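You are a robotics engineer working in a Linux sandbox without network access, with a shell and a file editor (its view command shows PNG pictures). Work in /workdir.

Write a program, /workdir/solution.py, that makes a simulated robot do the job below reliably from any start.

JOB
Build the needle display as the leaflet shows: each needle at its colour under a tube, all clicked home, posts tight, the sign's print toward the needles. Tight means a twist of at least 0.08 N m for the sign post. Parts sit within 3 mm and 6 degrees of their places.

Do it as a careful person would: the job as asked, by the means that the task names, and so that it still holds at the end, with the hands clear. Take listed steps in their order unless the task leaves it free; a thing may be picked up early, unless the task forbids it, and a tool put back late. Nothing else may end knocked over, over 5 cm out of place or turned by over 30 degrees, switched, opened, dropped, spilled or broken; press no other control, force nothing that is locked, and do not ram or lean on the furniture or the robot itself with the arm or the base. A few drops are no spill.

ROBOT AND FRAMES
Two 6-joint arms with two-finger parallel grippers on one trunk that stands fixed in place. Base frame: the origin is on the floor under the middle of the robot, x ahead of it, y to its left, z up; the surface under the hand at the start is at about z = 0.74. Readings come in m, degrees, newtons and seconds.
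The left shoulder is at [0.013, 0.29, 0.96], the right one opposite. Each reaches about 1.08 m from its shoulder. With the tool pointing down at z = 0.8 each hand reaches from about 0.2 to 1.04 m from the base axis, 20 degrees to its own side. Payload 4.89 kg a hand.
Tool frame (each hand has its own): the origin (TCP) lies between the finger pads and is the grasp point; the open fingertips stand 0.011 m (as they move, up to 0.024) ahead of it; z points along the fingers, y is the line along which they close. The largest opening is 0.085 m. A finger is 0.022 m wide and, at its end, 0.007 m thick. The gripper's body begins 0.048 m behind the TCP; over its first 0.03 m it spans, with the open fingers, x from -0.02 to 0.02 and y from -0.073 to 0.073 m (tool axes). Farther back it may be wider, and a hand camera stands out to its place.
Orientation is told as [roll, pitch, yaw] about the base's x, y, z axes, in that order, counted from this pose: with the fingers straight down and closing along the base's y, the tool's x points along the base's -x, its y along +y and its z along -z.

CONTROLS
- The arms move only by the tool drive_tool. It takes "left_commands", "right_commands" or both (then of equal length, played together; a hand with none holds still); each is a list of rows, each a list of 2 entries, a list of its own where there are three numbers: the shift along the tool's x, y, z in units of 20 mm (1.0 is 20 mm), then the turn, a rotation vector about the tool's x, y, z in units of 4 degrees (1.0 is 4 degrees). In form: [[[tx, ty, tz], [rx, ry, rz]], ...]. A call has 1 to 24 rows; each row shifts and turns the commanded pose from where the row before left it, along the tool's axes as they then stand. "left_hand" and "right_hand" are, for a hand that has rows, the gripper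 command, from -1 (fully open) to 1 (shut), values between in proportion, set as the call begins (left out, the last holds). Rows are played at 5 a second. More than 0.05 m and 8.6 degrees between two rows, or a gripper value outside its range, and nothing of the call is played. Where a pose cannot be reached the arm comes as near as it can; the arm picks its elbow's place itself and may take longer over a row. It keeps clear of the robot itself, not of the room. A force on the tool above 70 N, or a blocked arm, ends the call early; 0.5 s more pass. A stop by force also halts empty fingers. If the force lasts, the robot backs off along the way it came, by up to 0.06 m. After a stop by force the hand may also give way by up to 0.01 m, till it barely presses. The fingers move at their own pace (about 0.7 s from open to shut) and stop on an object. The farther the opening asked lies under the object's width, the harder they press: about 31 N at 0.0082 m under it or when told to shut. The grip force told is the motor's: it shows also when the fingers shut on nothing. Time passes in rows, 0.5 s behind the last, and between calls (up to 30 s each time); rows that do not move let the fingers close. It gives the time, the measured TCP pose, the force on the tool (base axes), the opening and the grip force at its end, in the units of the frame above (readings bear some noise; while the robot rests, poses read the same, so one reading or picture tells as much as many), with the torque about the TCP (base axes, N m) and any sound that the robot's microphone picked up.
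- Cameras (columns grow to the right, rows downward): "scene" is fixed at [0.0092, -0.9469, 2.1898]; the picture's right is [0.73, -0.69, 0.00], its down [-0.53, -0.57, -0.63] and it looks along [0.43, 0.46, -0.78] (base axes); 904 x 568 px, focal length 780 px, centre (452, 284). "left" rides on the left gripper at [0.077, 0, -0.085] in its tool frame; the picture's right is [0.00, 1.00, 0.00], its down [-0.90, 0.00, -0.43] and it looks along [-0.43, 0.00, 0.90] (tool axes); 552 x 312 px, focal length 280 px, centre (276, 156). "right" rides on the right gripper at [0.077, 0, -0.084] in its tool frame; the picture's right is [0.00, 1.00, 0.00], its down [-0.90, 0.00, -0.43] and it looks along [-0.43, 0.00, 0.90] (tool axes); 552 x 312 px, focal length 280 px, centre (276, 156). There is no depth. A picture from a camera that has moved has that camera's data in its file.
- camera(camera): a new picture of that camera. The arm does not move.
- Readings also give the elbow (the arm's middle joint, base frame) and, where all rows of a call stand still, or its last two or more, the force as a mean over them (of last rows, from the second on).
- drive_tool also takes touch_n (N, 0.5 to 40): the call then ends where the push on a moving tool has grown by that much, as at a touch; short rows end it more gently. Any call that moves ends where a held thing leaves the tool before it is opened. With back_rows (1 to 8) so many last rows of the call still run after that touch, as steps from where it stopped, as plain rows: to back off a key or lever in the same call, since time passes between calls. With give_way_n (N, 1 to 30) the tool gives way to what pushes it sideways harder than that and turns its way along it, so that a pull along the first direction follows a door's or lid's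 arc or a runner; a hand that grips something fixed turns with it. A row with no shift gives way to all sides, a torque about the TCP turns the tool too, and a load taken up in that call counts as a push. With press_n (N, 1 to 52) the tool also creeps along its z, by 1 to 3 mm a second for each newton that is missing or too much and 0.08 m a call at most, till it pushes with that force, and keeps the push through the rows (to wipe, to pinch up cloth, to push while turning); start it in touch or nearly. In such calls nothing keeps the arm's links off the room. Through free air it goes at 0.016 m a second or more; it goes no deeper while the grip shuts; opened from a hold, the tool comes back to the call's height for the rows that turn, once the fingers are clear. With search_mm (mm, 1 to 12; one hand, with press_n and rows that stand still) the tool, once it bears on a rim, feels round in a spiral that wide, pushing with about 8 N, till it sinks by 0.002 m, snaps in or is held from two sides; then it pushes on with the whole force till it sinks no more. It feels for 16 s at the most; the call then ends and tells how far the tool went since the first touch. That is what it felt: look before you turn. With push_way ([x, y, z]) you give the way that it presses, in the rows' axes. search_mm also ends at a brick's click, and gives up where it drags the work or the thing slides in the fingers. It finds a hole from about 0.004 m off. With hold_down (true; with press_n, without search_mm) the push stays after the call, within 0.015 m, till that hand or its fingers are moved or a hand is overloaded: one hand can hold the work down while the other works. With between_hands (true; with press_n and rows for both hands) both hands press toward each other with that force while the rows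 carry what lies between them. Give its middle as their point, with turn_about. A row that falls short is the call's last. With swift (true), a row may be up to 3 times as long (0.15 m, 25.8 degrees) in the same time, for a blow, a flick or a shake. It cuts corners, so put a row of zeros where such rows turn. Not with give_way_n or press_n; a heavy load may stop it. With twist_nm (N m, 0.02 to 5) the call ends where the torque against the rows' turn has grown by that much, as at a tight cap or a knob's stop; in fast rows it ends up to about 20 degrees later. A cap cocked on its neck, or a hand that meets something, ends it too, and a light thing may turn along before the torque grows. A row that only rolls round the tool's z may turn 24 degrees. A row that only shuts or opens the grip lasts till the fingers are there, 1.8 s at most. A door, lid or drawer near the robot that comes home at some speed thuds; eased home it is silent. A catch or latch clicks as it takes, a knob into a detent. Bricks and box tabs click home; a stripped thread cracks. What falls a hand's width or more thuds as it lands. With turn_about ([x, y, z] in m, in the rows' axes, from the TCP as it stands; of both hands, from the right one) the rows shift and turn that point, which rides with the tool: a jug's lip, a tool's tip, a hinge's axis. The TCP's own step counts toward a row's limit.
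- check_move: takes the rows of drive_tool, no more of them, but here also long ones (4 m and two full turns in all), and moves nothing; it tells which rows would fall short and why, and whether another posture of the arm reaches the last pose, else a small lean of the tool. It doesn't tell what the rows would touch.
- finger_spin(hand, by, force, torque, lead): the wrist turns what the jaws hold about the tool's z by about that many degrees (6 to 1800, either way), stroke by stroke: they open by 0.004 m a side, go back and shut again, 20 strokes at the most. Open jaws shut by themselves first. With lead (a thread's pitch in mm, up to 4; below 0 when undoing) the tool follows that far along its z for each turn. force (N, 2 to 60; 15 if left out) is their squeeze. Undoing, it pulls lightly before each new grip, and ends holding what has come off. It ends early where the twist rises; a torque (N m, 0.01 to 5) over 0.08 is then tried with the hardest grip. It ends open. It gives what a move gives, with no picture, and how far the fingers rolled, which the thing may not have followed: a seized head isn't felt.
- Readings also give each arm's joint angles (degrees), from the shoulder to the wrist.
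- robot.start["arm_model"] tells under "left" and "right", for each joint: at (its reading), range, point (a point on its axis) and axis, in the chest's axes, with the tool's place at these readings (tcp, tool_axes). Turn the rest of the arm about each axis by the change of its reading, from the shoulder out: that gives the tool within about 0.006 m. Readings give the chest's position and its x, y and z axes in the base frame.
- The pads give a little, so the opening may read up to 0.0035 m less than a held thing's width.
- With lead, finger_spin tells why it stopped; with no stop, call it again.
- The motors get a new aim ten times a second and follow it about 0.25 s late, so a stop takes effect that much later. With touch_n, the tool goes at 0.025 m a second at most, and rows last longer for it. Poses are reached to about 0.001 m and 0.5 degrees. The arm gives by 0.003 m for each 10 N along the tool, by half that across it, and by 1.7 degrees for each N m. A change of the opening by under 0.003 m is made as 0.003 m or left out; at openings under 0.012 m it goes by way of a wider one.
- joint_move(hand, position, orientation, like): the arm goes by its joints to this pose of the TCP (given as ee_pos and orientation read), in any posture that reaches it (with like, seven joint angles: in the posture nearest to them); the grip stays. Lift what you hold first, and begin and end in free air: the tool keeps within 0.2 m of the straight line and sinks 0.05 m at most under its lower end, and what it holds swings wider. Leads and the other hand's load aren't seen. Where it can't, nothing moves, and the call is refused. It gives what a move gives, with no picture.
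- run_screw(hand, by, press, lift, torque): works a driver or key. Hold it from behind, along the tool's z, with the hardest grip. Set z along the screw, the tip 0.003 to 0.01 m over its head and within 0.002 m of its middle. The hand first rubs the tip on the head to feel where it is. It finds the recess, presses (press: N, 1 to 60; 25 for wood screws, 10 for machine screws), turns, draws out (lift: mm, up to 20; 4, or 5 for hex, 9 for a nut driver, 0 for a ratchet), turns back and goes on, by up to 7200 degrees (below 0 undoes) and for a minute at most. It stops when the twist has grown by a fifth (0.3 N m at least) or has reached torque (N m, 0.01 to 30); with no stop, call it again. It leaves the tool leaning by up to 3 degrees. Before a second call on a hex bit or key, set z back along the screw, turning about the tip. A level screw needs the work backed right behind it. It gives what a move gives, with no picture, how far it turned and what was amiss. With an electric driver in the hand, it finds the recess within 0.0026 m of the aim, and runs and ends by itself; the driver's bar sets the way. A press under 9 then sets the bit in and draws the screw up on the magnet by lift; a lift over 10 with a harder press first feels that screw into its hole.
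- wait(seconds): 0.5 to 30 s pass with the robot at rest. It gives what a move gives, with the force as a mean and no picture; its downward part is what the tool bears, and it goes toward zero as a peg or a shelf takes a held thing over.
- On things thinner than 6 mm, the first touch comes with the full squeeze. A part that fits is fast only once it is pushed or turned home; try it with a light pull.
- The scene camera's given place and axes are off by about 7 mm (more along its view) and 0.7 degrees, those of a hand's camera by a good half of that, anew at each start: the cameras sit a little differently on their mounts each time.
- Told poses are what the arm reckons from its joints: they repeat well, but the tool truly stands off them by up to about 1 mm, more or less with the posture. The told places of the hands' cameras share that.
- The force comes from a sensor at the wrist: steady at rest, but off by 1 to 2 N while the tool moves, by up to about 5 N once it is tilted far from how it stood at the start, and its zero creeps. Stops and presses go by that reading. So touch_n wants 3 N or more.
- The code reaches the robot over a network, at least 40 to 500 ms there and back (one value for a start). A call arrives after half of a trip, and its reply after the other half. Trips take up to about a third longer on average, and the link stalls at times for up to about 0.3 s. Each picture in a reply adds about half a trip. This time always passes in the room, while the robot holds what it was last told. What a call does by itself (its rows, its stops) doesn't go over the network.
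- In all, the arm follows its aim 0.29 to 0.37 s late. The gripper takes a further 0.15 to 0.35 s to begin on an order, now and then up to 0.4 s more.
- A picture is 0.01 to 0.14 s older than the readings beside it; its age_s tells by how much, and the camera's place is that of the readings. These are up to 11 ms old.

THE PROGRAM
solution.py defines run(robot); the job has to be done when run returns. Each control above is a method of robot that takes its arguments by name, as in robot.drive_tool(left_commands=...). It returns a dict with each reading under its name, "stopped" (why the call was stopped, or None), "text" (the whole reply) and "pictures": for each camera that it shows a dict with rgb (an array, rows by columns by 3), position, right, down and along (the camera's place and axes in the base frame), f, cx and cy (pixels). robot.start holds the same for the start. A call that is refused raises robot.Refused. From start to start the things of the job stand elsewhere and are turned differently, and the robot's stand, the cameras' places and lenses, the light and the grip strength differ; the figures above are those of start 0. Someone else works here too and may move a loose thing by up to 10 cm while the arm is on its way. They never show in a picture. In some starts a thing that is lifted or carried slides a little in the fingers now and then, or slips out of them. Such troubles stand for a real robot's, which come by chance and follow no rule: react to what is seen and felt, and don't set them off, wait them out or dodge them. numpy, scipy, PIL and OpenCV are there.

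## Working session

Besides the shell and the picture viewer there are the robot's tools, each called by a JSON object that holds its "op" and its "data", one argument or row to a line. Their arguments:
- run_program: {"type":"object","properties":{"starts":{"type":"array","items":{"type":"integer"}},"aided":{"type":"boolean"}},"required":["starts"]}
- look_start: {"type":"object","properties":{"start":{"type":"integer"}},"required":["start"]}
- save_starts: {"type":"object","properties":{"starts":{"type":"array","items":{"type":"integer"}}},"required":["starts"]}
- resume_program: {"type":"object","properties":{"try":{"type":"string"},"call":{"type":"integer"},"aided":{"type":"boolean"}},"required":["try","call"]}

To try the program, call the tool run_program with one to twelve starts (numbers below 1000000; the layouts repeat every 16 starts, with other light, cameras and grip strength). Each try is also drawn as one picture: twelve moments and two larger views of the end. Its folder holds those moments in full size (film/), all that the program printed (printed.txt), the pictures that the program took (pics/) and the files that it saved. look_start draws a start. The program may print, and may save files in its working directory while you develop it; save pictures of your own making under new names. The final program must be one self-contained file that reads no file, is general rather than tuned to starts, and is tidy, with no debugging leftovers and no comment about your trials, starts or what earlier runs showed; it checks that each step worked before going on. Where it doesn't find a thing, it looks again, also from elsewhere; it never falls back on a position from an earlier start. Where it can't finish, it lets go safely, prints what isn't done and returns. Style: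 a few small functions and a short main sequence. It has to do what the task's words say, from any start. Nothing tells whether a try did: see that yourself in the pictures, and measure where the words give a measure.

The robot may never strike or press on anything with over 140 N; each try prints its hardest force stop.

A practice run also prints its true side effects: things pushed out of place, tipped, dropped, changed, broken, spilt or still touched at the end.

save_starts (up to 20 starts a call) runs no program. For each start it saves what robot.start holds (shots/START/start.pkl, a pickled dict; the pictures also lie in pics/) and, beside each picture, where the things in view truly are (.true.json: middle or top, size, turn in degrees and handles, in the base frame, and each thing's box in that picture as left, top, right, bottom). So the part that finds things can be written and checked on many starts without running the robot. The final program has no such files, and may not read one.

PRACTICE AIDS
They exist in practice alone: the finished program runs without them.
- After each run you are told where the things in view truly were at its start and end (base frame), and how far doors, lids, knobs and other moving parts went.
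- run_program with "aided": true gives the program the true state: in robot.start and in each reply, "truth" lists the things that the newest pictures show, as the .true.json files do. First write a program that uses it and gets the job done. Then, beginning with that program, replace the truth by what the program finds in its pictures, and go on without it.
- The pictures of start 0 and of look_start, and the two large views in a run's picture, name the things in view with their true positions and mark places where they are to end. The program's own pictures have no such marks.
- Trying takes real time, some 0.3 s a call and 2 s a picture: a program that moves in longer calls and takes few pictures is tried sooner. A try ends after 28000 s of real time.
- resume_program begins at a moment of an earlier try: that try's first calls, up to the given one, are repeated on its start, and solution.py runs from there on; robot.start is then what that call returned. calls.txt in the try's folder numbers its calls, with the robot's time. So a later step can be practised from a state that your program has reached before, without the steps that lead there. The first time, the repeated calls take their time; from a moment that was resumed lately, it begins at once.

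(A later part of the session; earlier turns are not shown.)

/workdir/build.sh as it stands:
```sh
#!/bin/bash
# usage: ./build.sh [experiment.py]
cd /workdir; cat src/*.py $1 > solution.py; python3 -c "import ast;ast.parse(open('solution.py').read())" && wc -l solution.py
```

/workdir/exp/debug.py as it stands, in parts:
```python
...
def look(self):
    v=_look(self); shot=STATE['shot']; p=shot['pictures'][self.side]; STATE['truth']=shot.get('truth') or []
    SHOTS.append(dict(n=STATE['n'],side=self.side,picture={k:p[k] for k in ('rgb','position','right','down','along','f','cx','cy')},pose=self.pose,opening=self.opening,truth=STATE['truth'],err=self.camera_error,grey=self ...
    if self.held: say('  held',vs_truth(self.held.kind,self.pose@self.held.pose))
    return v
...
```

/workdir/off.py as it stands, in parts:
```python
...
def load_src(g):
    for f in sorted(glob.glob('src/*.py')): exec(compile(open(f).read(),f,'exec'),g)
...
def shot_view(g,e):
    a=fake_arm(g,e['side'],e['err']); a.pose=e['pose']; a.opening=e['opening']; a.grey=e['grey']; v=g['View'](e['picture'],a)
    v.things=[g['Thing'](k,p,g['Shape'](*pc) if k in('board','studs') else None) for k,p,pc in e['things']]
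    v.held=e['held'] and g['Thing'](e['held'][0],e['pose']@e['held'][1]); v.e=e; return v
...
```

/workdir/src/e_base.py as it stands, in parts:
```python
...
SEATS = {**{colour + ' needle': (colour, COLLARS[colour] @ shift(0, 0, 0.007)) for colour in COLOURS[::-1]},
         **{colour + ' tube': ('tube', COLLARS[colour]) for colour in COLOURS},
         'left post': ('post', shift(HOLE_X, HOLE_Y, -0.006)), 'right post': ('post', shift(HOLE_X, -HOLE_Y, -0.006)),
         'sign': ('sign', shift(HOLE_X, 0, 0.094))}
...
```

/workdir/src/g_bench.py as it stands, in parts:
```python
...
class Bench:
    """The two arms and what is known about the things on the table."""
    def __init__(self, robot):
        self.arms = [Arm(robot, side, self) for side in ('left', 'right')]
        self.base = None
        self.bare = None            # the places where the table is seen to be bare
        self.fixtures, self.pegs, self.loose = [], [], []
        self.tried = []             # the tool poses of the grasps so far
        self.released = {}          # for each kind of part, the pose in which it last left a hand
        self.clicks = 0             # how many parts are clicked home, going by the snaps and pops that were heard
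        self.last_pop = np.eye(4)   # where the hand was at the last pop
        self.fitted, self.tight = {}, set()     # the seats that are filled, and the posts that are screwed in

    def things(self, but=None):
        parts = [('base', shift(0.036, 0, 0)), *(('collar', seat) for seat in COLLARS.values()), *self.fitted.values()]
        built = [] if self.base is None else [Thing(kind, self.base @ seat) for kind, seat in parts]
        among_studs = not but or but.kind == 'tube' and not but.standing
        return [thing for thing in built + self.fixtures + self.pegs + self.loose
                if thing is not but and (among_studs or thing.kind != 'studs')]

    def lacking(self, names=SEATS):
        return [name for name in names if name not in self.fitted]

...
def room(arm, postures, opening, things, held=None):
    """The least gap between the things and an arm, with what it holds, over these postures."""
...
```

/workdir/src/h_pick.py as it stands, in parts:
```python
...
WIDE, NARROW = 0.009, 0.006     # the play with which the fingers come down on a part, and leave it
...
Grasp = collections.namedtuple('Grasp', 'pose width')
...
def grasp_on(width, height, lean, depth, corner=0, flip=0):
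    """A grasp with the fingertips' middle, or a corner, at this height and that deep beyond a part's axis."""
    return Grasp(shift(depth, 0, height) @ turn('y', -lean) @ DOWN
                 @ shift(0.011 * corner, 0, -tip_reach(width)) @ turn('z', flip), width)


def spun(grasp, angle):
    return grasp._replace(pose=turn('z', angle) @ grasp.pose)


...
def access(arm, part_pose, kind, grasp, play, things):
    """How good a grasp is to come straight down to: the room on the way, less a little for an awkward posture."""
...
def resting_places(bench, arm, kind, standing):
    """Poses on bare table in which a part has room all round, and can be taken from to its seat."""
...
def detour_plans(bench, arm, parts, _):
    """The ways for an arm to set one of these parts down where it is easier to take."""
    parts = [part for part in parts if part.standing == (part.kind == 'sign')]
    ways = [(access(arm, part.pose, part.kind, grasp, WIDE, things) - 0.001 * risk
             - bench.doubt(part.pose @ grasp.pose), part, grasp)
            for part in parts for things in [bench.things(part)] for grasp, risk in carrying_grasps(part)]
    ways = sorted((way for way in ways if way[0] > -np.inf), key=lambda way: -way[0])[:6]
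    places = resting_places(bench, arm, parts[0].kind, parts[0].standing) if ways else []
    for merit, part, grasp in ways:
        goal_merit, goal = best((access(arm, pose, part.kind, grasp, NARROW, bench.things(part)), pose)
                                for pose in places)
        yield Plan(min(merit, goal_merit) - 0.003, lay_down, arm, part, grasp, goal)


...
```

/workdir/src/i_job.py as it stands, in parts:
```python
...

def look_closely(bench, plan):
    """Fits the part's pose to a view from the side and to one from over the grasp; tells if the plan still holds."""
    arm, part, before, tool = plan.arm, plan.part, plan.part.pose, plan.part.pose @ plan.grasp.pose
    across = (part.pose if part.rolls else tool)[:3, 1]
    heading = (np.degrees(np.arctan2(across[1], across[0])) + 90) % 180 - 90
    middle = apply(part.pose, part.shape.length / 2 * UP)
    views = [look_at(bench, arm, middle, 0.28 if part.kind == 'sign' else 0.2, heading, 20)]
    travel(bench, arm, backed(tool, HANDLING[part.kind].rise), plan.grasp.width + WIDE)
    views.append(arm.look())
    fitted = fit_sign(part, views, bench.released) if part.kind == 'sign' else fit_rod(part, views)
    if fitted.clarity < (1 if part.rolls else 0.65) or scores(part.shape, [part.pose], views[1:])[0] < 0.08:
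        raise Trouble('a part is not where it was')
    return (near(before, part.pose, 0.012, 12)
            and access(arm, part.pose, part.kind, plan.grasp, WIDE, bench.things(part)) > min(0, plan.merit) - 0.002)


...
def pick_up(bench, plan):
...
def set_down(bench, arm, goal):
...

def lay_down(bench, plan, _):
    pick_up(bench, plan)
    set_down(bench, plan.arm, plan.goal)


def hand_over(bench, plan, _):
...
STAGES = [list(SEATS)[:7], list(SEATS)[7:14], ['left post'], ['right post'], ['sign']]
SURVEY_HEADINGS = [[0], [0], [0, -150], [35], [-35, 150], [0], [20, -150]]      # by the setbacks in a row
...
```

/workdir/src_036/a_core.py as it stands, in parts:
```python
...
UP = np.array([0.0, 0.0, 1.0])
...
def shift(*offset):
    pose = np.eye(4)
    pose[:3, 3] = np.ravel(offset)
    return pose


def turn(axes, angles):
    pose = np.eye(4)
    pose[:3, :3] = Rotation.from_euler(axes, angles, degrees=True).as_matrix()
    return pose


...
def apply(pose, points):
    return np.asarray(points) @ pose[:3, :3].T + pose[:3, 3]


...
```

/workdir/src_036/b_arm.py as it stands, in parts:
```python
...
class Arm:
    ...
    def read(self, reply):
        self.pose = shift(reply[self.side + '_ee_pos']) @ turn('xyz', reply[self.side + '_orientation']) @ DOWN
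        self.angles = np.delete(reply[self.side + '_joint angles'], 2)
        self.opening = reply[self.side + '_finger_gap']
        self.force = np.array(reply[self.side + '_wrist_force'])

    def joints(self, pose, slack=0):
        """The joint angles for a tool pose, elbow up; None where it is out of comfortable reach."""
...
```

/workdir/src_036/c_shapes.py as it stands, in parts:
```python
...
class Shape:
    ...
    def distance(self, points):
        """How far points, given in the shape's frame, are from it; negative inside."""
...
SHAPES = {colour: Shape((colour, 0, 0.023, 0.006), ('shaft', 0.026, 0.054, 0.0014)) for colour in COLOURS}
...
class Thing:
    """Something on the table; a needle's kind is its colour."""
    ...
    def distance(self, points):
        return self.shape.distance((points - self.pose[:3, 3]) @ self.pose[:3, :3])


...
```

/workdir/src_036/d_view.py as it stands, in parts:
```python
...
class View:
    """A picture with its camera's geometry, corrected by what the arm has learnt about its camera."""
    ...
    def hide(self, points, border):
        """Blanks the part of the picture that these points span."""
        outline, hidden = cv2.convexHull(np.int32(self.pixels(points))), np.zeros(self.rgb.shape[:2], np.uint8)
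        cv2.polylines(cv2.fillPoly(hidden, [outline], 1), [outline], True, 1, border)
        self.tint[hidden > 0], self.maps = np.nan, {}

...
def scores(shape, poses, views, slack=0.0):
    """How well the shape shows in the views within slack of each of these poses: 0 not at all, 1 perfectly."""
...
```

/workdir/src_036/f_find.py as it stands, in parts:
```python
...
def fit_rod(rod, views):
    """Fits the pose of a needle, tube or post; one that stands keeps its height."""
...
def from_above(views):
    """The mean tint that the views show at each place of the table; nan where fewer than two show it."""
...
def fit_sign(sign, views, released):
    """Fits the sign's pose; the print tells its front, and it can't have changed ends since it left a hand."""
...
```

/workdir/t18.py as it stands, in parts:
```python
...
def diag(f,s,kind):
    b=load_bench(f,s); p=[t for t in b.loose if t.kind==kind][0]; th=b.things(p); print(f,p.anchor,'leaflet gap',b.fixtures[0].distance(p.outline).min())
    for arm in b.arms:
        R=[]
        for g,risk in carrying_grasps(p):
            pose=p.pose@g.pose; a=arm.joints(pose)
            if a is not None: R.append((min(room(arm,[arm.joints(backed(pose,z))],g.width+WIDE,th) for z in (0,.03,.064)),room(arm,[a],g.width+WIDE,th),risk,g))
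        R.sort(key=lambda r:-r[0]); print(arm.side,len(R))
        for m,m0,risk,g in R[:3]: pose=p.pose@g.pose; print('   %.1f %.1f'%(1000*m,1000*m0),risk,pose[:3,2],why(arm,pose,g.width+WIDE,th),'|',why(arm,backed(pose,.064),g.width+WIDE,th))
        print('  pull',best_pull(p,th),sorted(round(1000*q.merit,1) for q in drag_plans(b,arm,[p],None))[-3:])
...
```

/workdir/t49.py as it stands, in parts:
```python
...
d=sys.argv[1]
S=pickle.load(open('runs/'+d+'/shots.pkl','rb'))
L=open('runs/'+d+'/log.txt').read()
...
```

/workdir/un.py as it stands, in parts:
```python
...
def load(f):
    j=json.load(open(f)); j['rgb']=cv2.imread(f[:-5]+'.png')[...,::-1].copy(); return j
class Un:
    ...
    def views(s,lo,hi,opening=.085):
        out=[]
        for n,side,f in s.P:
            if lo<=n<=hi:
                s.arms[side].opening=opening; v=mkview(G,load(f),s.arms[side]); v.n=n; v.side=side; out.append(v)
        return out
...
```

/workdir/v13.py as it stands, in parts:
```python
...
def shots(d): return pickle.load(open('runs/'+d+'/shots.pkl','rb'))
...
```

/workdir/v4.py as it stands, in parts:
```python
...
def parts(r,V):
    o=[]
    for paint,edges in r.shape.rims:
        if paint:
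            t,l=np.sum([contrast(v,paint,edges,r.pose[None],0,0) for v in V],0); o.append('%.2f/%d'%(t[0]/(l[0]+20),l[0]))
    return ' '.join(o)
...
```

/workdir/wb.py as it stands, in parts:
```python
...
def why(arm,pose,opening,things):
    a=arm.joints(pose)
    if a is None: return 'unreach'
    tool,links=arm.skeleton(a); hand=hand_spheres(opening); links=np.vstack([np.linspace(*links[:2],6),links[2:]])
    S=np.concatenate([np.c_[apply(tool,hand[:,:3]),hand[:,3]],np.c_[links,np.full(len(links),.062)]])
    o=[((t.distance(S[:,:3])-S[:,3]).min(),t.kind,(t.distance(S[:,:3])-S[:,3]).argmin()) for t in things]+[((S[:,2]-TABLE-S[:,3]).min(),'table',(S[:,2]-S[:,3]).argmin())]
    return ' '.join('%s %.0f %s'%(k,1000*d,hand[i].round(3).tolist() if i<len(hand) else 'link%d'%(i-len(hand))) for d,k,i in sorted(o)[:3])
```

```bash
cd /workdir && cat wb.py p1.py par.sh; cat src/c_shapes.py
```

```text
from off import *
G=globals(); load_src(G)
import sys,time
np.set_printoptions(precision=3,suppress=True,linewidth=170)
def load_bench(f,s):
    class Rb: start=pickle.load(open(f'shots/{s%16}/start.pkl','rb'))
    b=Bench(Rb); F,L,P,b.base,b.bare,b.fitted=pickle.load(open(f,'rb'))
    b.fixtures=[Thing(k,p,Shape(*pc) if k in('board','studs') else None) for k,p,pc in F]; b.loose=[Thing(*t) for t in L]; b.pegs=[Thing(*t) for t in P]
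    return b
def why(arm,pose,opening,things):
    a=arm.joints(pose)
    if a is None: return 'unreach'
    tool,links=arm.skeleton(a); hand=hand_spheres(opening); links=np.vstack([np.linspace(*links[:2],6),links[2:]])
    S=np.concatenate([np.c_[apply(tool,hand[:,:3]),hand[:,3]],np.c_[links,np.full(len(links),.062)]])
    o=[((t.distance(S[:,:3])-S[:,3]).min(),t.kind,(t.distance(S[:,:3])-S[:,3]).argmin()) for t in things]+[((S[:,2]-TABLE-S[:,3]).min(),'table',(S[:,2]-S[:,3]).argmin())]
    return ' '.join('%s %.0f %s'%(k,1000*d,hand[i].round(3).tolist() if i<len(hand) else 'link%d'%(i-len(hand))) for d,k,i in sorted(o)[:3])
"""offline planner test"""
from wb import *
import time
def world(s):
    W,base,bare=pickle.load(open(f'view/w{s}.pkl','rb'))
    class Rb: start=pickle.load(open(f'shots/{s%16}/start.pkl','rb'))
    b=Bench(Rb); T=[Thing(k,p,Shape(*pc) if k in('board','studs') else None) for k,p,pc in W]; b.base=base; b.bare=bare
    b.fixtures=[t for t in T if t.kind in('board','studs','leaflet')]; b.loose=[t for t in T if t not in b.fixtures]
    return b
if __name__=='__main__':
  for s in map(int,sys.argv[1:]):
    b=world(s); o=[]; t0=time.time()
    for names in STAGES:
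        for _ in range(30):
            if not b.lacking(names): break
            try: p,name=choose(b,b.lacking(names))
            except Trouble as e: o.append('!!'+str(e)); break
            lean=np.degrees(np.arccos(-(p.part.pose@p.grasp.pose)[2,2]))
            o.append('%s%s%.0f:%.0f'%(p.arm.side[0].upper(),'' if p.action is insert else '~',lean,p.merit*1000)+('(y%.2f)'%p.part.anchor[1] if (p.part.anchor[1]>0)!=(p.arm.side=='left') else ''))
            if p.action is insert: b.loose.remove(p.part); b.fitted[name]=SEATS[name]
            else: p.part.pose=p.goal
        o.append('|')
    print(s,'%.0fs'%(time.time()-t0),' '.join(o),flush=True)
#!/bin/bash
(python3 $1 0 17 18 20 24 25 > /tmp/a.txt 2>&1 &  python3 $1 26 27 29 30 31 > /tmp/b.txt 2>&1; wait); cat /tmp/a.txt /tmp/b.txt


# ---------------------------------------------------------------- shapes

def rim(bottom, top, *half):
    """Points along a prism's edges, each with its stretch of edge and the normals of its two faces."""
    if len(half) == 1:
        angles = np.linspace(0, 2 * np.pi, 16, endpoint=False)
        ring = 1.01 * half[0] * np.stack([np.cos(angles), np.sin(angles), 0 * angles], 1)
    else:
        ring = np.array([[1, -1, 0], [1, 1, 0], [-1, 1, 0], [-1, -1, 0]]) * [*half, 0]
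    faces, rows = unit(np.cross(np.roll(ring, -1, 0) - ring, UP)), []
    spacing = max(0.005, max(half) / 20)
    for corner, following, face, before in zip(ring, np.roll(ring, -1, 0), faces, np.roll(faces, 1, 0)):
        for a, b, other in ((corner + bottom * UP, corner + top * UP, before),
                            (corner + bottom * UP, following + bottom * UP, -UP),
                            (corner + top * UP, following + top * UP, UP)):
            count = int(np.ceil(np.linalg.norm(b - a) / spacing))
            rows += [[a + (b - a) * (i + 0.5) / count, (b - a) / count, face, other] for i in range(count)]
    return np.array(rows).transpose(1, 0, 2)


class Shape:
    """Prisms stacked along z, each (paint, bottom, top, radius) or (paint, bottom, top, half x, half y).

    The first is the one that is easiest to see; its middle is the shape's anchor.
    """

    def __init__(self, *pieces):
        self.pieces = pieces
        self.paint, bottom, top, *half = pieces[0]
        self.anchor, self.half_length, self.radius = (bottom + top) / 2, (top - bottom) / 2, min(half)
        self.length = max(top for _, _, top, *_ in pieces)
        rims = [(paint, rim(*size)) for paint, *size in pieces]
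        self.rims = [(paint, edges[:, self.distance(1.001 * edges[0]) > -1e-5]) for paint, edges in rims]
        self.points = np.concatenate([edges[0] for _, edges in self.rims])

    def distance(self, points):
        """How far points, given in the shape's frame, are from it; negative inside."""
        nearest = np.inf
        for _, bottom, top, *half in self.pieces:
            flat = np.hypot(points[..., :1], points[..., 1:2]) if len(half) == 1 else np.abs(points[..., :2])
            gaps = np.concatenate([flat - half, np.abs(points[..., 2:] - (bottom + top) / 2) - (top - bottom) / 2], -1)
            nearest = np.minimum(nearest, np.linalg.norm(np.maximum(gaps, 0), axis=-1) + np.minimum(gaps.max(-1), 0))
        return nearest


COLOURS = ['white', 'pink', 'yellow', 'green', 'blue', 'purple', 'orange']
SHAPES = {colour: Shape((colour, 0, 0.023, 0.006), ('shaft', 0.026, 0.054, 0.0014)) for colour in COLOURS}
SHAPES['tube'] = Shape(('red', 0.0655, 0.075, 0.0122), ('glass', 0, 0.0655, 0.011))
SHAPES['post'] = Shape(('steel', 0.01, 0.104, 0.008), (None, 0, 0.12, 0.003))
SHAPES['lying post'] = Shape(('sheen', 0.01, 0.104, 0.008), (None, 0, 0.12, 0.003))
SHAPES['sign'] = Shape(('red', 0, 0.034, 0.01, 0.172))
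SHAPES['rack'] = Shape(('board', 0, 0.012, 0.09, 0.05))
SHAPES['post board'] = Shape(('board', 0, 0.012, 0.055, 0.025))
SHAPES['studs'] = Shape((None, 0, 0.019, 0.078, 0.038))
SHAPES['peg'] = Shape((None, 0, 0.006, 0.002))
SHAPES['leaflet'] = Shape((None, 0, 0.3, 0.02, 0.215))
LEAST_SCORE = {'board': 0.25, 'tube': 0.36, 'post': 0.42, 'lying post': 0.19, 'sign': 0.42,
               **dict.fromkeys(COLOURS, 0.2)}


class Thing:
    """Something on the table; a needle's kind is its colour."""

    def __init__(self, kind, pose, shape=None, score=0.0):
        self.kind, self.pose, self.score = kind, pose, score
        self.look = 'lying post' if kind == 'post' and not self.standing else kind
        self.shape = shape or SHAPES[self.look]

    @property
    def anchor(self):
        return apply(self.pose, self.shape.anchor * UP)

    @property
    def standing(self):
        return self.pose[2, 2] > (0.8 if self.kind == 'sign' else 0.95)

    @property
    def rolls(self):
        return not self.standing and self.kind != 'sign'

    @property
    def on_table(self):
        return self.outline[:, 2].max() < TABLE + 2 * self.shape.radius + 0.003

    @property
    def spins(self):
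        """The turns about its own z that make no difference to its seat."""
        return [0] if self.kind == 'sign' else range(0, 360, 15)

    @property
    def outline(self):
        return apply(self.pose, self.shape.points)

    @property
    def clarity(self):
        """How clearly it was seen; over 1 it counts as found."""
        return self.score / LEAST_SCORE[self.look]

    def distance(self, points):
        return self.shape.distance((points - self.pose[:3, 3]) @ self.pose[:3, :3])


def tip_reach(opening):
    """How far the fingertips stand ahead of the TCP."""
    return np.sqrt(0.057 ** 2 - (opening / 2 - 0.005) ** 2) - 0.034


def finger_points(opening):
    """Points on the surface of the finger on the tool's +y side."""
    profile = np.array([[0, -0.038], [0, 0], [0.007, 0], [0.0135, -0.006], [0.0135, -0.028], [0.03, -0.047]])
    profile = profile + [opening / 2, tip_reach(opening)]
    return np.array([[x, *(a + (b - a) * t)] for a, b in zip(profile, profile[1:])
                     for t in np.linspace(0, 1, int(np.linalg.norm(b - a) / 0.006) + 2)[1:]
                     for x in np.linspace(-0.011, 0.011, 4)])


def hand_spheres(opening):
    """Spheres (x, y, z, radius) in the tool's frame that cover the gripper, its throat and its camera."""
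    knuckle = [opening / 2 + 0.021, tip_reach(opening) - 0.055]
    side = [[*point, 0] for point in finger_points(opening)]
    side += [[x, opening / 2 + 0.007, tip_reach(opening) - back, 0.0068]
             for x, back in grid((-0.0042, 0.0042), np.arange(0.013, 0.065, 0.007))]
    side += [[x, y, z, 0.012] for y, z in np.linspace(knuckle, [0.058, -0.075], 5) for x in (-0.007, 0.007)]
    side += [[0, 0.025, -0.072, 0.024]]
    middle = [[0, 0, -0.028, 0.012], [0, 0, -0.044, 0.014], [0, 0, -0.072, 0.024], [0.081, 0, -0.1, 0.024],
              [0.05, 0, -0.11, 0.02], [-0.043, 0, -0.095, 0.024], [-0.043, 0, -0.115, 0.024]]
    middle += [[0, 0, z, 0.044] for z in np.arange(-0.11, -0.26, -0.03)]
    return np.concatenate([side, np.array(side) * [1, -1, 1, 1], middle])
```

```bash
cd /workdir && export OMP_NUM_THREADS=1 && cat > t50.py <<'EOF'
from wb import *
import itertools,types
def bench_at(folder,call,s):
    class Rb: start=pickle.load(open(f'shots/{s%16}/start.pkl','rb'))
    S=[e for e in pickle.load(open('runs/'+folder+'/shots.pkl','rb')) if e['n']<=call]; b=Bench(Rb)
    for a in b.arms:
        e=[e for e in S if e['side']==a.side][-1]; a.camera_error,a.grey=e['err'],e['grey']
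    V=[View(e['picture'],types.SimpleNamespace(grey=e['grey'],camera_error=b.arms[e['side']=='right'].camera_error,opening=e['opening'],pose=e['pose'])) for e in S[:24]]
    b.bare=(np.abs(from_above(V))<[.08,.08,.35]).all(-1); e=S[-1]; T=e['things']; b.base=T[0][1]@shift(-.036,0,0)
    k=[t[0] for t in T].index('leaflet')
    for kind,pose,_ in T[8:k]:
        n=min((n for n in SEATS if SEATS[n][0]==kind),key=lambda n:np.linalg.norm(b.base@SEATS[n][1]-pose)); b.fitted[n]=SEATS[n]
    for kind,pose,pc in T[k:]:
        (b.fixtures if kind in('leaflet','board','studs') else b.pegs if kind=='peg' else b.loose).append(Thing(kind,pose,SHAPES['rack' if pc==SHAPES['rack'].pieces else 'post board'] if kind=='board' else None))
    return b
if __name__=='__main__':
    b=bench_at('042_start184',1237,184)
    for t in b.loose: print(t.kind,t.anchor,t.pose[:3,2])
    print(b.lacking(),b.base[:3,3])
    part=[t for t in b.loose if t.kind=='tube'][0]; things=b.things(part); out=[]
    length,radius=.075,.011
    for arm in b.arms:
        for roll,edge,flip,lean in itertools.product(range(-28,29,4),(-.85,-.4,0,.4,.85),(90,-90),(90,80,100)):
            ends=grasp_on(length,length/2,lean,.005).pose@shift(0,.011*edge,0)
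            g=spun(Grasp(ends@turn('z',flip),length),roll); p=part.pose@g.pose
            out.append((room(arm,[arm.joints(p)],length+WIDE,things),access(arm,part.pose,'tube',g,WIDE,things),arm.side,roll,edge,flip,lean,why(arm,p,length+WIDE,things)))
    for o in sorted(out,key=lambda o:-o[0])[:14]: print('%.1f %.1f'%(1000*o[0],1000*o[1]),*o[2:])
EOF
python3 t50.py
```

```text
sign [ 0.736 -0.01   0.757] [-0.142 -0.004  0.99 ]
tube [ 0.944 -0.037  0.778] [ 0.348 -0.933 -0.087]
post [ 0.97  -0.331  0.802] [0. 0. 1.]
post [ 0.948 -0.276  0.802] [0. 0. 1.]
['orange tube', 'left post', 'right post', 'sign'] [ 0.862 -0.051  0.765]
-1.9 -inf left 16 0.85 -90 100 tube -2 [0.007, 0.06, -0.06, 0.012] tube 2 [0.007, 0.062, -0.053, 0.012] tube 5 [0.0, 0.0, -0.072, 0.024]
-1.9 -inf left 16 0.85 90 100 tube -2 [-0.007, -0.06, -0.06, 0.012] tube 2 [-0.007, -0.062, -0.053, 0.012] tube 5 [0.0, 0.0, -0.072, 0.024]
-1.9 -inf right 16 0.85 -90 100 tube -2 [0.007, 0.06, -0.06, 0.012] tube 2 [0.007, 0.062, -0.053, 0.012] tube 5 [0.0, 0.0, -0.072, 0.024]
-3.6 -inf right 16 0.85 -90 80 tube -4 [0.007, 0.063, -0.046, 0.012] base 5 [0.011, -0.042, 0.009, 0.0] tube 8 [0.0, 0.025, -0.072, 0.024]
-4.0 -inf right 12 0.4 -90 80 tube -4 [0.007, 0.063, -0.046, 0.012] base 1 [0.011, -0.046, 0.009, 0.0] tube 8 [0.0, 0.025, -0.072, 0.024]
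-4.8 -inf left 20 0.85 -90 100 tube -5 [0.007, 0.06, -0.06, 0.012] tube 1 [0.0, 0.0, -0.072, 0.024] tube 1 [0.007, 0.062, -0.053, 0.012]
-4.8 -inf left 20 0.85 90 100 tube -5 [-0.007, -0.06, -0.06, 0.012] tube 1 [0.0, 0.0, -0.072, 0.024] tube 1 [-0.007, -0.062, -0.053, 0.012]
-4.8 -inf right 20 0.85 -90 100 tube -5 [0.007, 0.06, -0.06, 0.012] tube 1 [0.0, 0.0, -0.072, 0.024] tube 1 [0.007, 0.062, -0.053, 0.012]
-5.4 -inf right 16 0.85 -90 90 tube -5 [0.007, 0.062, -0.053, 0.012] tube 6 [0.0, 0.025, -0.072, 0.024] pink 9 [0.007, 0.063, -0.046, 0.012]
-5.5 -inf left 16 0.4 90 100 tube -6 [-0.007, -0.06, -0.06, 0.012] tube 1 [0.0, 0.0, -0.072, 0.024] tube 1 [-0.007, -0.062, -0.053, 0.012]
-5.5 -inf left 16 0.4 -90 100 tube -6 [0.007, 0.06, -0.06, 0.012] tube 1 [0.0, 0.0, -0.072, 0.024] tube 1 [0.007, 0.062, -0.053, 0.012]
-5.5 -inf right 16 0.4 -90 100 tube -6 [0.007, 0.06, -0.06, 0.012] tube 1 [0.0, 0.0, -0.072, 0.024] tube 1 [0.007, 0.062, -0.053, 0.012]
-6.4 -inf right 12 0 -90 80 tube -6 [0.007, 0.063, -0.046, 0.012] base -1 [0.011, -0.049, 0.009, 0.0] tube 5 [0.0, 0.025, -0.072, 0.024]
-6.4 -inf right 20 0.85 -90 80 tube -6 [0.007, 0.063, -0.046, 0.012] tube 4 [0.0, 0.025, -0.072, 0.024] base 5 [0.011, -0.042, 0.009, 0.0]
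```

```bash
cd /workdir && export OMP_NUM_THREADS=1 && cp -r src src_042 && cat edlib.py && cat > ed50.py <<'EOF'
def sub(f,a,b):
    s=open(f).read(); assert s.count(a)==1,(f,a,s.count(a)); open(f,'w').write(s.replace(a,b))
sub('src/i_job.py','''def look_closely(bench, plan):
''','''def blank_foreground(views, part, things):
    """Takes the sign and the base out of the views in which they stand in front of a part."""
    for view, thing in itertools.product(views, [thing for thing in things if thing.kind in ('sign', 'base')]):
        gaps = thing.distance(np.linspace(part.outline, view.eye, 60))
        if np.mean((gaps[0] > 0) & (gaps.min(0) < -0.002)) > 0.1:
            view.hide(thing.outline, 3)


def look_closely(bench, plan):
''')
sub('src/i_job.py','''    views.append(arm.look())
    fitted =''','''    views.append(arm.look())
    blank_foreground(views, part, bench.things(part))
    fitted =''')
sub('src/i_job.py','''def lay_down(bench, plan, _):
    pick_up(bench, plan)
    set_down(bench, plan.arm, plan.goal)
''','''def lay_down(bench, plan, _):
    pick_up(bench, plan)
    set_down(bench, plan.arm, plan.goal)
    bench.detours.append((plan.arm, len(bench.fitted)))
''')
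sub('src/g_bench.py','''        self.released = {} ''','''        self.detours = []           # for each part that was only shifted: the arm, and how many seats were filled
        self.released = {} ''')
sub('src/h_pick.py','''    places = resting_places(bench, arm, parts[0].kind, parts[0].standing) if ways else []
''','''    places = resting_places(bench, arm, parts[0].kind, parts[0].standing) if ways else []
    cost = 0.003 + 0.002 * bench.detours.count((arm, len(bench.fitted)))
''')
sub('src/h_pick.py','min(merit, goal_merit) - 0.003, lay_down','min(merit, goal_merit) - cost, lay_down')
EOF
python3 ed50.py && cat > t51.py <<'EOF'
"""which close views of earlier debug runs would be masked, and how the fit changes"""
from off import *
G=globals(); load_src(G)
import sys,re,os
for d in sys.argv[1:]:
    if not os.path.exists(d+'/shots.pkl'): continue
    S=pickle.load(open(d+'/shots.pkl','rb')); L=open(d+'/log.txt').read(); cnt=0
    for c in re.finditer(r'#(\d+) choose (\S+) (\w+) (\w+) from \[([-\d.]+),([-\d.]+),([-\d.]+)\]',L):
        n=int(c[1]); E=[e for e in S if e['n']>n][:3]; E=E[1:3] if c[4]=='insert' else E[:2]
        if len(E)<2 or E[1]['held']: continue
        a=np.array([float(c[k]) for k in (5,6,7)])/1000; res=[]
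        T=[Thing(k,p) for k,p,pc in E[0]['things'] if k not in('board','studs')]
        part=min((t for t in T if t.kind not in('base','collar','leaflet','peg')),key=lambda t:np.linalg.norm(t.anchor-a)); cnt+=1
        V=[shot_view(G,e) for e in E]; before=[np.isnan(v.tint).sum() for v in V]
        blank_foreground(V,part,[t for t in T if t is not part])
        if before==[np.isnan(v.tint).sum() for v in V]: continue
        for W in ([shot_view(G,e) for e in E],V):
            p=Thing(part.kind,part.pose.copy()); f=fit_sign(p,W,{}) if p.kind=='sign' else fit_rod(p,W)
            c0=apply(f.pose,f.shape.length/2*UP); tr=sorted([np.round(1000*(c0-t['centre']),1) for e in E for t in e['truth'] if np.linalg.norm(c0-t['centre'])<.02],key=np.linalg.norm)
            res.append('cl %.2f top %.2f err %s'%(f.clarity,scores(f.shape,[f.pose],W[1:])[0],tr[0].tolist() if tr else '?'))
        print(d[5:],n,c[2],np.round(a,3).tolist(),' => '.join(res),flush=True)
    print(d,cnt,flush=True)
EOF
ls -d runs/03[1-6]_start* runs/042_start* | head -40; (timeout 500 python3 t51.py runs/042_start17[89] runs/042_start180 runs/031_start11[0-2] > /tmp/a.txt 2>&1 & timeout 500 python3 t51.py runs/042_start18[469] runs/031_start11[3-5] > /tmp/b.txt 2>&1; wait); cat /tmp/a.txt /tmp/b.txt
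```

```text
def sub(f,a,b):
    f='src/'+f+'.py'; s=open(f).read(); assert s.count(a)==1,(f,a,s.count(a)); open(f,'w').write(s.replace(a,b))
def between(f,a,b,new):
    f='src/'+f+'.py'; s=open(f).read(); i=s.index(a); j=s.index(b,i) if b else len(s); open(f,'w').write(s[:i]+new+s[j:])
runs/031_start110
runs/031_start111
runs/031_start112
runs/031_start113
runs/031_start114
runs/031_start115
runs/032_start112
runs/033_start112
runs/034_start112
runs/035_start113
runs/036_start118
runs/036_start121
runs/036_start128
runs/036_start129
runs/036_start130
runs/036_start136
runs/042_start178
runs/042_start179
runs/042_start180
runs/042_start184
runs/042_start186
runs/042_start189
042_start178 599 purple_tube [0.757, -0.157, 0.752] cl 1.34 top 0.47 err [1.6, -0.3, 0.2] => cl 1.45 top 0.47 err [1.6, -0.4, 0.2]
runs/042_start178 30
042_start179 922 orange_tube [0.675, -0.212, 0.752] cl 0.94 top 0.33 err [1.0, 0.8, 0.2] => cl 1.64 top 0.50 err [0.9, 0.9, 0.2]
042_start179 975 orange_tube [0.675, -0.212, 0.752] cl 0.87 top 0.31 err [1.1, 0.5, 0.2] => cl 1.64 top 0.50 err [0.8, 0.6, 0.2]
042_start179 1071 orange_tube [0.674, -0.212, 0.752] cl 0.89 top 0.32 err [1.2, 0.6, 0.2] => cl 1.62 top 0.48 err [1.1, 0.7, 0.2]
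042_start179 1126 orange_tube [0.674, -0.212, 0.752] cl 0.93 top 0.33 err [0.8, 0.5, 0.2] => cl 1.66 top 0.50 err [0.8, 0.6, 0.2]
042_start179 1222 orange_tube [0.673, -0.212, 0.752] cl 0.93 top 0.32 err [0.9, 0.9, 0.2] => cl 1.59 top 0.46 err [0.7, 0.9, 0.2]
042_start179 1277 orange_tube [0.675, -0.212, 0.752] cl 0.91 top 0.33 err [1.2, 0.5, 0.2] => cl 1.65 top 0.49 err [1.1, 0.6, 0.2]
042_start179 1373 orange_tube [0.675, -0.212, 0.752] cl 0.90 top 0.32 err [1.4, 0.8, 0.2] => cl 1.61 top 0.48 err [1.3, 0.8, 0.2]
runs/042_start179 30
042_start180 669 yellow_tube [0.721, 0.031, 0.752] cl 1.24 top 0.52 err [0.6, -0.8, 0.2] => cl 1.57 top 0.51 err [0.6, -0.8, 0.2]
runs/042_start180 33
runs/031_start110 26
runs/031_start111 17
runs/031_start112 25
runs/042_start184 30
runs/042_start186 31
runs/042_start189 25
runs/031_start113 23
031_start114 350 purple_tube [0.757, -0.157, 0.754] cl 1.36 top 0.42 err [1.2, -0.7, 0.2] => cl 1.45 top 0.42 err [1.3, -0.6, 0.2]
runs/031_start114 21
runs/031_start115 19
```

```bash
cd /workdir && cat exp/e20.py exp/e10.py; sed -n '918,926p' runs/042_start179/calls.txt; sed -n '760,766p' runs/042_start184/calls.txt; head -3 runs/042_start179/calls.txt
```

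```text
# practice only: goes on from 039_start152 with six needles seated
_init2=Bench.__init__
def init2(self,robot):
    _init2(self,robot); self.fitted={c+' needle':SEATS[c+' needle'] for c in COLOURS if c!='purple'}; self.clicks=6
Bench.__init__=init2
SURVEY_HEADINGS[0]=[0,-150]
del STAGES[1:]
wrap('make_room',after=lambda r,m,b:say('  !! #%d make_room make_room_%s'%(STATE['n'],r)))

# practice only: opens the fingers on the way, to exercise the recovery
_go=go; DROPS=[]
def go(bench,arm,goal,opening=None):
    if 'rng' not in STATE: STATE['rng']=np.random.default_rng(int(abs(arm.robot.start['left_ee_pos'][0])*1e4)+int(arm.robot.start['pictures']['left']['rgb'].sum()))
    rng=STATE['rng']
    if arm.held:
        kind=arm.held.kind; cls='needle' if kind in COLOURS else kind
        if DROPS.count(cls)<{'needle':2,'tube':2}.get(cls,1) and rng.random()<{'needle':.22,'tube':.12,'post':.3,'sign':.6}[cls]:
            way=route(arm,goal,arm.opening,bench.things())
            if way:
                arm.drive(way[:max(1,int(len(way)*rng.uniform(0,1)))]); DROPS.append(cls)
                say('  !! #%d'%STATE['n'],'go DROP_%s_at_%s'%(kind,r_((arm.pose@arm.held.pose)[:3,3],d=0)))
                arm.part_gone(); arm.grip(arm.opening+.008); arm.grip(0)
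                raise Trouble('dropped on purpose')
    return _go(bench,arm,goal,opening)
918 1993.1 s camera
919 1997.1 s drive_tool
920 2000.4 s drive_tool
921 2001.7 s drive_tool
922 2003.7 s drive_tool
923 2014.3 s drive_tool
924 2015.5 s drive_tool
925 2015.5 s camera
926 2017.6 s drive_tool
760 1718.3 s drive_tool
761 1722.5 s drive_tool
762 1723.9 s drive_tool
763 1725.7 s drive_tool
764 1741.8 s drive_tool
765 1743.2 s drive_tool
766 1743.4 s camera
1 1.5 s drive_tool
2 7.1 s drive_tool
3 8.0 s drive_tool
```

```bash
cd /workdir && cat > exp/e21.py <<'EOF'

# practice only: goes on from 042_start179 #922 or 042_start184 #763
_init2=Bench.__init__
def init2(self,robot):
    _init2(self,robot); n=13 if robot.start['t']>1900 else 12
    self.fitted={k:SEATS[k] for k in list(SEATS)[:n]}; self.clicks=n
    STAGES[:]=[list(SEATS)[n:n+1]]
Bench.__init__=init2
SURVEY_HEADINGS[:]=[[0,-150],[0]]
EOF
./build.sh "exp/debug.py exp/e21.py"
```

```text
1679 solution.py
```

{"op": "resume_program", "data": {
  "try": "042_start179",
  "call": 922,
  "aided": true
}}

```text
start 179: the program ran to its end; ended at 2303 s after 146 calls; force stops 0; side effects: none; picture: runs/043_start179/film.png
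truly, at the start (base frame, m): header sign middle [0.707, -0.057, 0.757], turned -110.0 degrees; white sample needle middle [0.86, 0.27, 0.779], turned -89.0 degrees; pink sample needle middle [0.805, 0.247, 0.779], turned -89.0 degrees; yellow sample needle middle [0.861, 0.225, 0.779], turned -89.0 degrees; green sample needle middle [0.803, 0.337, 0.779], turned -89.0 degrees; blue sample needle middle [0.806, 0.202, 0.779], turned -89.0 degrees; purple sample needle middle [0.804, 0.292, 0.779], turned -89.0 degrees; orange sample needle middle [0.859, 0.315, 0.779], turned -89.0 degrees; cover tube middle [0.63, -0.262, 0.752], turned 112.0 degrees; cover tube middle [0.643, -0.327, 0.752], turned 147.0 degrees; cover tube middle [0.658, -0.391, 0.761], turned 109.0 degrees; cover tube middle [0.717, -0.545, 0.752], turned -136.0 degrees; cover tube middle [0.733, -0.33, 0.764], turned -18.0 degrees; cover tube middle [0.829, -0.406, 0.752], turned 137.0 degrees; cover tube middle [0.763, -0.479, 0.752], turned -86.0 degrees; sign post middle [1.041, -0.214, 0.805], turned -107.0 degrees
truly, at the end (base frame, m): header sign middle [0.707, -0.057, 0.757], turned -111.0 degrees; white sample needle middle [0.836, 0.076, 0.799], turned 92.0 degrees; pink sample needle middle [0.836, 0.034, 0.799], turned -112.0 degrees; yellow sample needle middle [0.836, -0.008, 0.799], turned -110.0 degrees; green sample needle middle [0.836, -0.05, 0.799], turned -124.0 degrees; blue sample needle middle [0.836, -0.092, 0.799], turned -141.0 degrees; purple sample needle middle [0.836, -0.134, 0.799], turned -149.0 degrees; orange sample needle middle [0.837, -0.176, 0.799], turned -119.0 degrees; cover tube middle [0.837, -0.176, 0.802], turned -120.0 degrees; cover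 tube middle [0.836, 0.076, 0.802], turned -89.0 degrees; cover tube middle [0.836, -0.008, 0.802], turned -151.0 degrees; cover tube middle [0.836, 0.034, 0.802], turned 151.0 degrees; cover tube middle [0.836, -0.092, 0.802], turned 180.0 degrees; cover tube middle [0.836, -0.134, 0.802], turned 99.0 degrees; cover tube middle [0.836, -0.05, 0.802], turned 28.0 degrees; sign post middle [1.041, -0.214, 0.805], turned -107.0 degrees
cpu 40 rss 494
```

{"op": "resume_program", "data": {
  "try": "042_start184",
  "call": 763,
  "aided": true
}}

```text
start 184: the program ran to its end; ended at 2114 s after 171 calls; force stops 0; side effects: none; picture: runs/044_start184/film.png
truly, at the start (base frame, m): header sign middle [0.735, -0.01, 0.757], turned 92.0 degrees; white sample needle middle [0.935, 0.283, 0.779], turned -87.0 degrees; pink sample needle middle [0.88, 0.258, 0.779], turned -87.0 degrees; yellow sample needle middle [0.937, 0.238, 0.779], turned -87.0 degrees; green sample needle middle [0.876, 0.348, 0.779], turned -87.0 degrees; blue sample needle middle [0.882, 0.213, 0.779], turned -87.0 degrees; purple sample needle middle [0.878, 0.303, 0.779], turned -87.0 degrees; orange sample needle middle [0.933, 0.328, 0.779], turned -87.0 degrees; cover tube middle [0.737, -0.248, 0.752], turned -49.0 degrees; cover tube middle [0.691, -0.328, 0.752], turned -72.0 degrees; cover tube middle [0.701, -0.447, 0.752], turned 26.0 degrees; cover tube middle [0.746, -0.521, 0.752], turned -58.0 degrees; cover tube middle [0.83, -0.302, 0.764], turned -42.0 degrees; cover tube middle [0.856, -0.367, 0.789], turned -87.0 degrees; cover tube middle [0.87, -0.492, 0.752], turned -105.0 degrees; sign post middle [0.947, -0.275, 0.805], turned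 -68.0 degrees
truly, at the end (base frame, m): header sign middle [0.735, -0.01, 0.757], turned 92.0 degrees; white sample needle middle [0.885, 0.076, 0.799], turned -101.0 degrees; pink sample needle middle [0.885, 0.034, 0.799], turned -102.0 degrees; yellow sample needle middle [0.885, -0.008, 0.799], turned -121.0 degrees; green sample needle middle [0.885, -0.05, 0.799], turned -102.0 degrees; blue sample needle middle [0.885, -0.092, 0.799], turned -117.0 degrees; purple sample needle middle [0.886, -0.134, 0.799], turned -13.0 degrees; orange sample needle middle [0.886, -0.176, 0.799], turned -115.0 degrees; cover tube middle [0.936, -0.007, 0.776], turned 18.0 degrees; cover tube middle [0.885, 0.076, 0.802], turned -134.0 degrees; cover tube middle [0.885, -0.008, 0.802], turned -106.0 degrees; cover tube middle [0.885, 0.034, 0.802], turned -100.0 degrees; cover tube middle [0.885, -0.092, 0.802], turned -89.0 degrees; cover tube middle [0.886, -0.134, 0.802], turned -91.0 degrees; cover tube middle [0.885, -0.05, 0.802], turned 152.0 degrees; sign post middle [0.947, -0.275, 0.805], turned -68.0 degrees
cpu 66 rss 495
```

```bash
cd /workdir && grep -E "choose|close|!!|survey|home" runs/043_start179/log.txt runs/044_start184/log.txt | cut -c1-170
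```

```text
runs/043_start179/log.txt:#94 survey si62 tu54 po60 po57 [814.7,-50.1]
runs/043_start179/log.txt:#94 choose orange_tube right lay_down from [674.0,-212.0,752.0] lie lean 90 w 75 merit 3.5
runs/043_start179/log.txt:  close 0.58 moved [-0.1,-1.5,0.0] 0.8deg err [1,1,0] tilt 90/90 
runs/043_start179/log.txt:#116 choose orange_tube right insert from [870.0,-333.0,752.0] lie lean 45 w 24 merit 6.9
runs/043_start179/log.txt:  close 0.64 moved [0.6,0.2,0.0] 0.1deg err [2,0,0] tilt 90/90 
runs/043_start179/log.txt:  home [-1.4,-0.6,-1.3]
runs/044_start184/log.txt:#96 survey si60 tu58 tu54 po58 po54 [862.6,-50.8]
runs/044_start184/log.txt:#96 choose purple_tube left lay_down from [721.0,284.0,752.0] lie lean 90 w 22 merit 4.5
runs/044_start184/log.txt:  close 0.59 moved [-0.2,-0.3,0.0] 0.1deg err [0,1,0] tilt 90/90 
runs/044_start184/log.txt:#116 choose purple_tube right lay_down from [762.0,236.0,752.0] lie lean 90 w 22 merit 3.2
runs/044_start184/log.txt:  close 0.47 moved [1.8,1.3,0.0] 0.9deg err [1,-0,0] tilt 90/90 
runs/044_start184/log.txt:#138 choose purple_tube right insert from [762.0,-236.0,752.0] lie lean 52 w 24 merit 6.2
runs/044_start184/log.txt:  close 0.56 moved [0.6,-2.7,0.0] 0.4deg err [1,-1,0] tilt 90/90 
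runs/044_start184/log.txt:  home [-0.1,0.6,-0.4]
```

```bash
cd /workdir && ./build.sh && md5sum solution.py && cp solution.py solution_045.py.bak && cp -r src src_045 && awk 'length>120' solution.py | wc -l; grep -n -i -E "debug|truth|pickle|open\(|start ?[0-9]|trial|run [0-9]|TODO" solution.py; python3 -m pyflakes solution.py 2>&1 | head; sed -n 1,200p solution.py
```

```text
1605 solution.py
7e840427dbf18b4f6ab4206e963c08c2  solution.py
0
python3.13: No module named pyflakes
"""Builds the needle display: needles, cover tubes, sign posts and the sign, in the leaflet's order."""
import collections
import itertools

import cv2
import numpy as np
from scipy import ndimage
from scipy.optimize import least_squares
from scipy.spatial.transform import Rotation

# Lengths are in metres, angles in degrees, forces in newtons.
TABLE = 0.74
UP = np.array([0.0, 0.0, 1.0])
DOWN = np.diag([-1.0, 1.0, -1.0, 1.0])      # the tool's pose with the fingers straight down


class Trouble(Exception):
    """A step did not work out."""


# ---------------------------------------------------------------- poses

def unit(v):
    return v / np.linalg.norm(v, axis=-1, keepdims=True)


def grid(*values):
    return np.array(list(itertools.product(*values)))


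def shift(*offset):
    pose = np.eye(4)
    pose[:3, 3] = np.ravel(offset)
    return pose


def turn(axes, angles):
    pose = np.eye(4)
    pose[:3, :3] = Rotation.from_euler(axes, angles, degrees=True).as_matrix()
    return pose


def spin(vector):
    pose = np.eye(4)
    pose[:3, :3] = Rotation.from_rotvec(vector).as_matrix()
    return pose


def along(foot, axis):
    """A frame at foot whose z is axis and whose y is level."""
    x, y, z = unit(np.asarray(axis, float))
    return shift(foot) @ turn('yz', [np.degrees(np.arccos(np.clip(z, -1, 1))), np.degrees(np.arctan2(y, x))])


def apply(pose, points):
    return np.asarray(points) @ pose[:3, :3].T + pose[:3, 3]


def raised(pose, height):
    return shift(0, 0, height) @ pose


def backed(tool, distance):
    """A tool pose drawn up so that the pads stay in their planes."""
    return shift(distance * unit(UP - tool[2, 1] * tool[:3, 1])) @ tool


def inverse(pose):
    return np.linalg.inv(pose)


def apart(a, b):
    """The distance and the angle between two poses."""
    angle = Rotation.from_matrix(a[:3, :3].T @ b[:3, :3]).magnitude()
    return np.linalg.norm(a[:3, 3] - b[:3, 3]), np.degrees(angle)


def near(a, b, distance, angle):
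    return np.all(np.less(apart(a, b), (distance, angle)))


def line(a, b, step=0.04, step_angle=8.0):
    """Evenly spaced poses from a (left out) to b."""
    distance, angle = apart(a, b)
    count = max(1, int(np.ceil(max(distance / step, angle / step_angle))))
    vector = Rotation.from_matrix(a[:3, :3].T @ b[:3, :3]).as_rotvec()
    return [shift((b - a)[:3, 3] * t) @ a @ spin(vector * t) for t in np.arange(1, count + 1) / count]


# ---------------------------------------------------------------- the arms

SHOULDER = np.array([0.06, -0.42, 0.96])    # of the right arm; the left arm is its mirror image
UPPER_ARM, FOREARM, SIDE_STEP, WRIST, HAND = 0.425, 0.392, 0.134, 0.1, 0.242
JOINT_LOW = np.array([-100, -60, 16, -55, 22, -170])
JOINT_HIGH = np.array([100, 105, 155, 200, 158, 170])
FULL_OPENING = 0.0852
YIELD = 0.0006                              # how far the tool gives to a newton


def as_rows(poses):
    """The rows of drive_tool that lead from the first of these poses through the others."""
    steps = [inverse(a) @ b for a, b in zip(poses, poses[1:])]
    return [[list(step[:3, 3] / 0.02), list(Rotation.from_matrix(step[:3, :3]).as_rotvec(degrees=True) / 4)]
            for step in steps]


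class Arm:
    """One arm with its gripper and its hand camera."""

    def __init__(self, robot, side, bench):
        self.robot, self.side, self.bench = robot, side, bench
        self.mirror = np.diag([1.0, 1.0 if side == 'right' else -1.0, 1.0, 1.0])
        self.camera_error, self.grey = np.zeros(6), None
        self.held = None            # the part in the fingers, with its pose in the tool's frame
        self.source = None          # the pose in which that part was found
        self.read(robot.start)

    def read(self, reply):
        self.pose = shift(reply[self.side + '_ee_pos']) @ turn('xyz', reply[self.side + '_orientation']) @ DOWN
        self.angles = np.delete(reply[self.side + '_joint angles'], 2)
        self.opening = reply[self.side + '_finger_gap']
        self.force = np.array(reply[self.side + '_wrist_force'])

    def joints(self, pose, slack=0):
        """The joint angles for a tool pose, elbow up; None where it is out of comfortable reach."""
        x, _, z, tcp = (self.mirror @ pose)[:3].T
        centre = tcp - HAND * z - SHOULDER
        pan = np.arctan2(centre[1], centre[0]) - np.arcsin(min(1.0, SIDE_STEP / np.hypot(*centre[:2])))
        out, across = np.array([np.cos(pan), np.sin(pan), 0]), np.array([-np.sin(pan), np.cos(pan), 0])
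        link = unit(np.cross(z, across))
        radius, height = (centre - WRIST * link) @ out, centre[2] - WRIST * link[2]
        bend = np.arccos(np.clip((radius ** 2 + height ** 2 - UPPER_ARM ** 2 - FOREARM ** 2)
                                 / (2 * UPPER_ARM * FOREARM), -1, 1))
        lift = np.arctan2(radius, height) - np.arctan2(FOREARM * np.sin(bend), UPPER_ARM + FOREARM * np.cos(bend))
        angles = np.degrees([pan, lift, bend, lift + bend + np.arctan2(link[2], link @ out),
                             np.arccos(z @ across), np.arctan2(np.cross(x, link) @ z, -link @ x)])
        return angles if np.all((JOINT_LOW - slack < angles) & (angles < JOINT_HIGH + slack)) else None

    def skeleton(self, angles):
        """The tool pose and the chain of points from the elbow to the wrist for these joint angles."""
        pan, lift, bend, pitch, swing, roll = angles
        frames = [shift(SHOULDER) @ turn('yz', [lift, pan]) @ shift(0, 0, UPPER_ARM)]
        frames.append(frames[-1] @ turn('y', bend) @ shift(0, 0, FOREARM))
        frames.append(frames[-1] @ turn('y', -pitch) @ shift(0, SIDE_STEP, 0))
        frames.append(frames[-1] @ shift(WRIST, 0, 0))
        tool = frames[-1] @ turn('x', 90 - swing) @ DOWN @ turn('z', roll) @ shift(0, 0, HAND)
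        return self.mirror @ tool @ self.mirror, np.array([(self.mirror @ f)[:3, 3] for f in frames])

    def drive(self, poses, opening=None, **options):
        """Plays a path of tool poses; tells if it was stopped on the way."""
        if opening is not None:
            options[self.side + '_hand'] = float(np.clip(1 - 2 * opening / FULL_OPENING, -1, 1))
        for first in range(0, len(poses), 24):
            rows = as_rows([self.pose] + poses[first:first + 24])
            reply = self.robot.drive_tool(**{self.side + '_commands': rows}, **options)
            self.read(reply)
            self.bench.clicks += reply['text'].count('snap') - reply['text'].count('pop')
            if 'pop' in reply['text']:
                self.bench.last_pop = self.pose
            if self.held and 'left the tool' in reply['text']:
                self.grip(0)
            if self.held and self.opening < 0.0012:
                self.part_gone()
                raise Trouble('a part slipped out of the fingers')
            if reply['stopped']:
                return True
        return False

    def move(self, pose, step=0.04, **options):
        return self.drive(line(self.pose, pose, step), **options)

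    def settle(self, pose):
        """Moves to a pose and corrects what the joints fall short."""
        for _ in range(4):
            self.move(pose, 0.015)
            if near(self.pose, pose, 0.0005, 0.4):
                break
        if not near(self.pose, pose, 0.003, 2):
            raise Trouble('the arm does not get to its place')

    def relax(self, unloaded):
        """Gives way until the wrist feels about what it felt in free air."""
        for _ in range(3):
            if np.linalg.norm(self.force - unloaded) > 4:
                self.move(shift(0.8 * YIELD * (self.force - unloaded)) @ self.pose)

    def part_gone(self):
        self.bench.released[self.held.kind], self.held = self.pose @ self.held.pose, None

    def grip(self, opening):
        self.drive([self.pose], opening)

    def look(self):
        return View(self.robot.camera(camera=self.side)['pictures'][self.side], self)


# ---------------------------------------------------------------- shapes

def rim(bottom, top, *half):
    """Points along a prism's edges, each with its stretch of edge and the normals of its two faces."""
```

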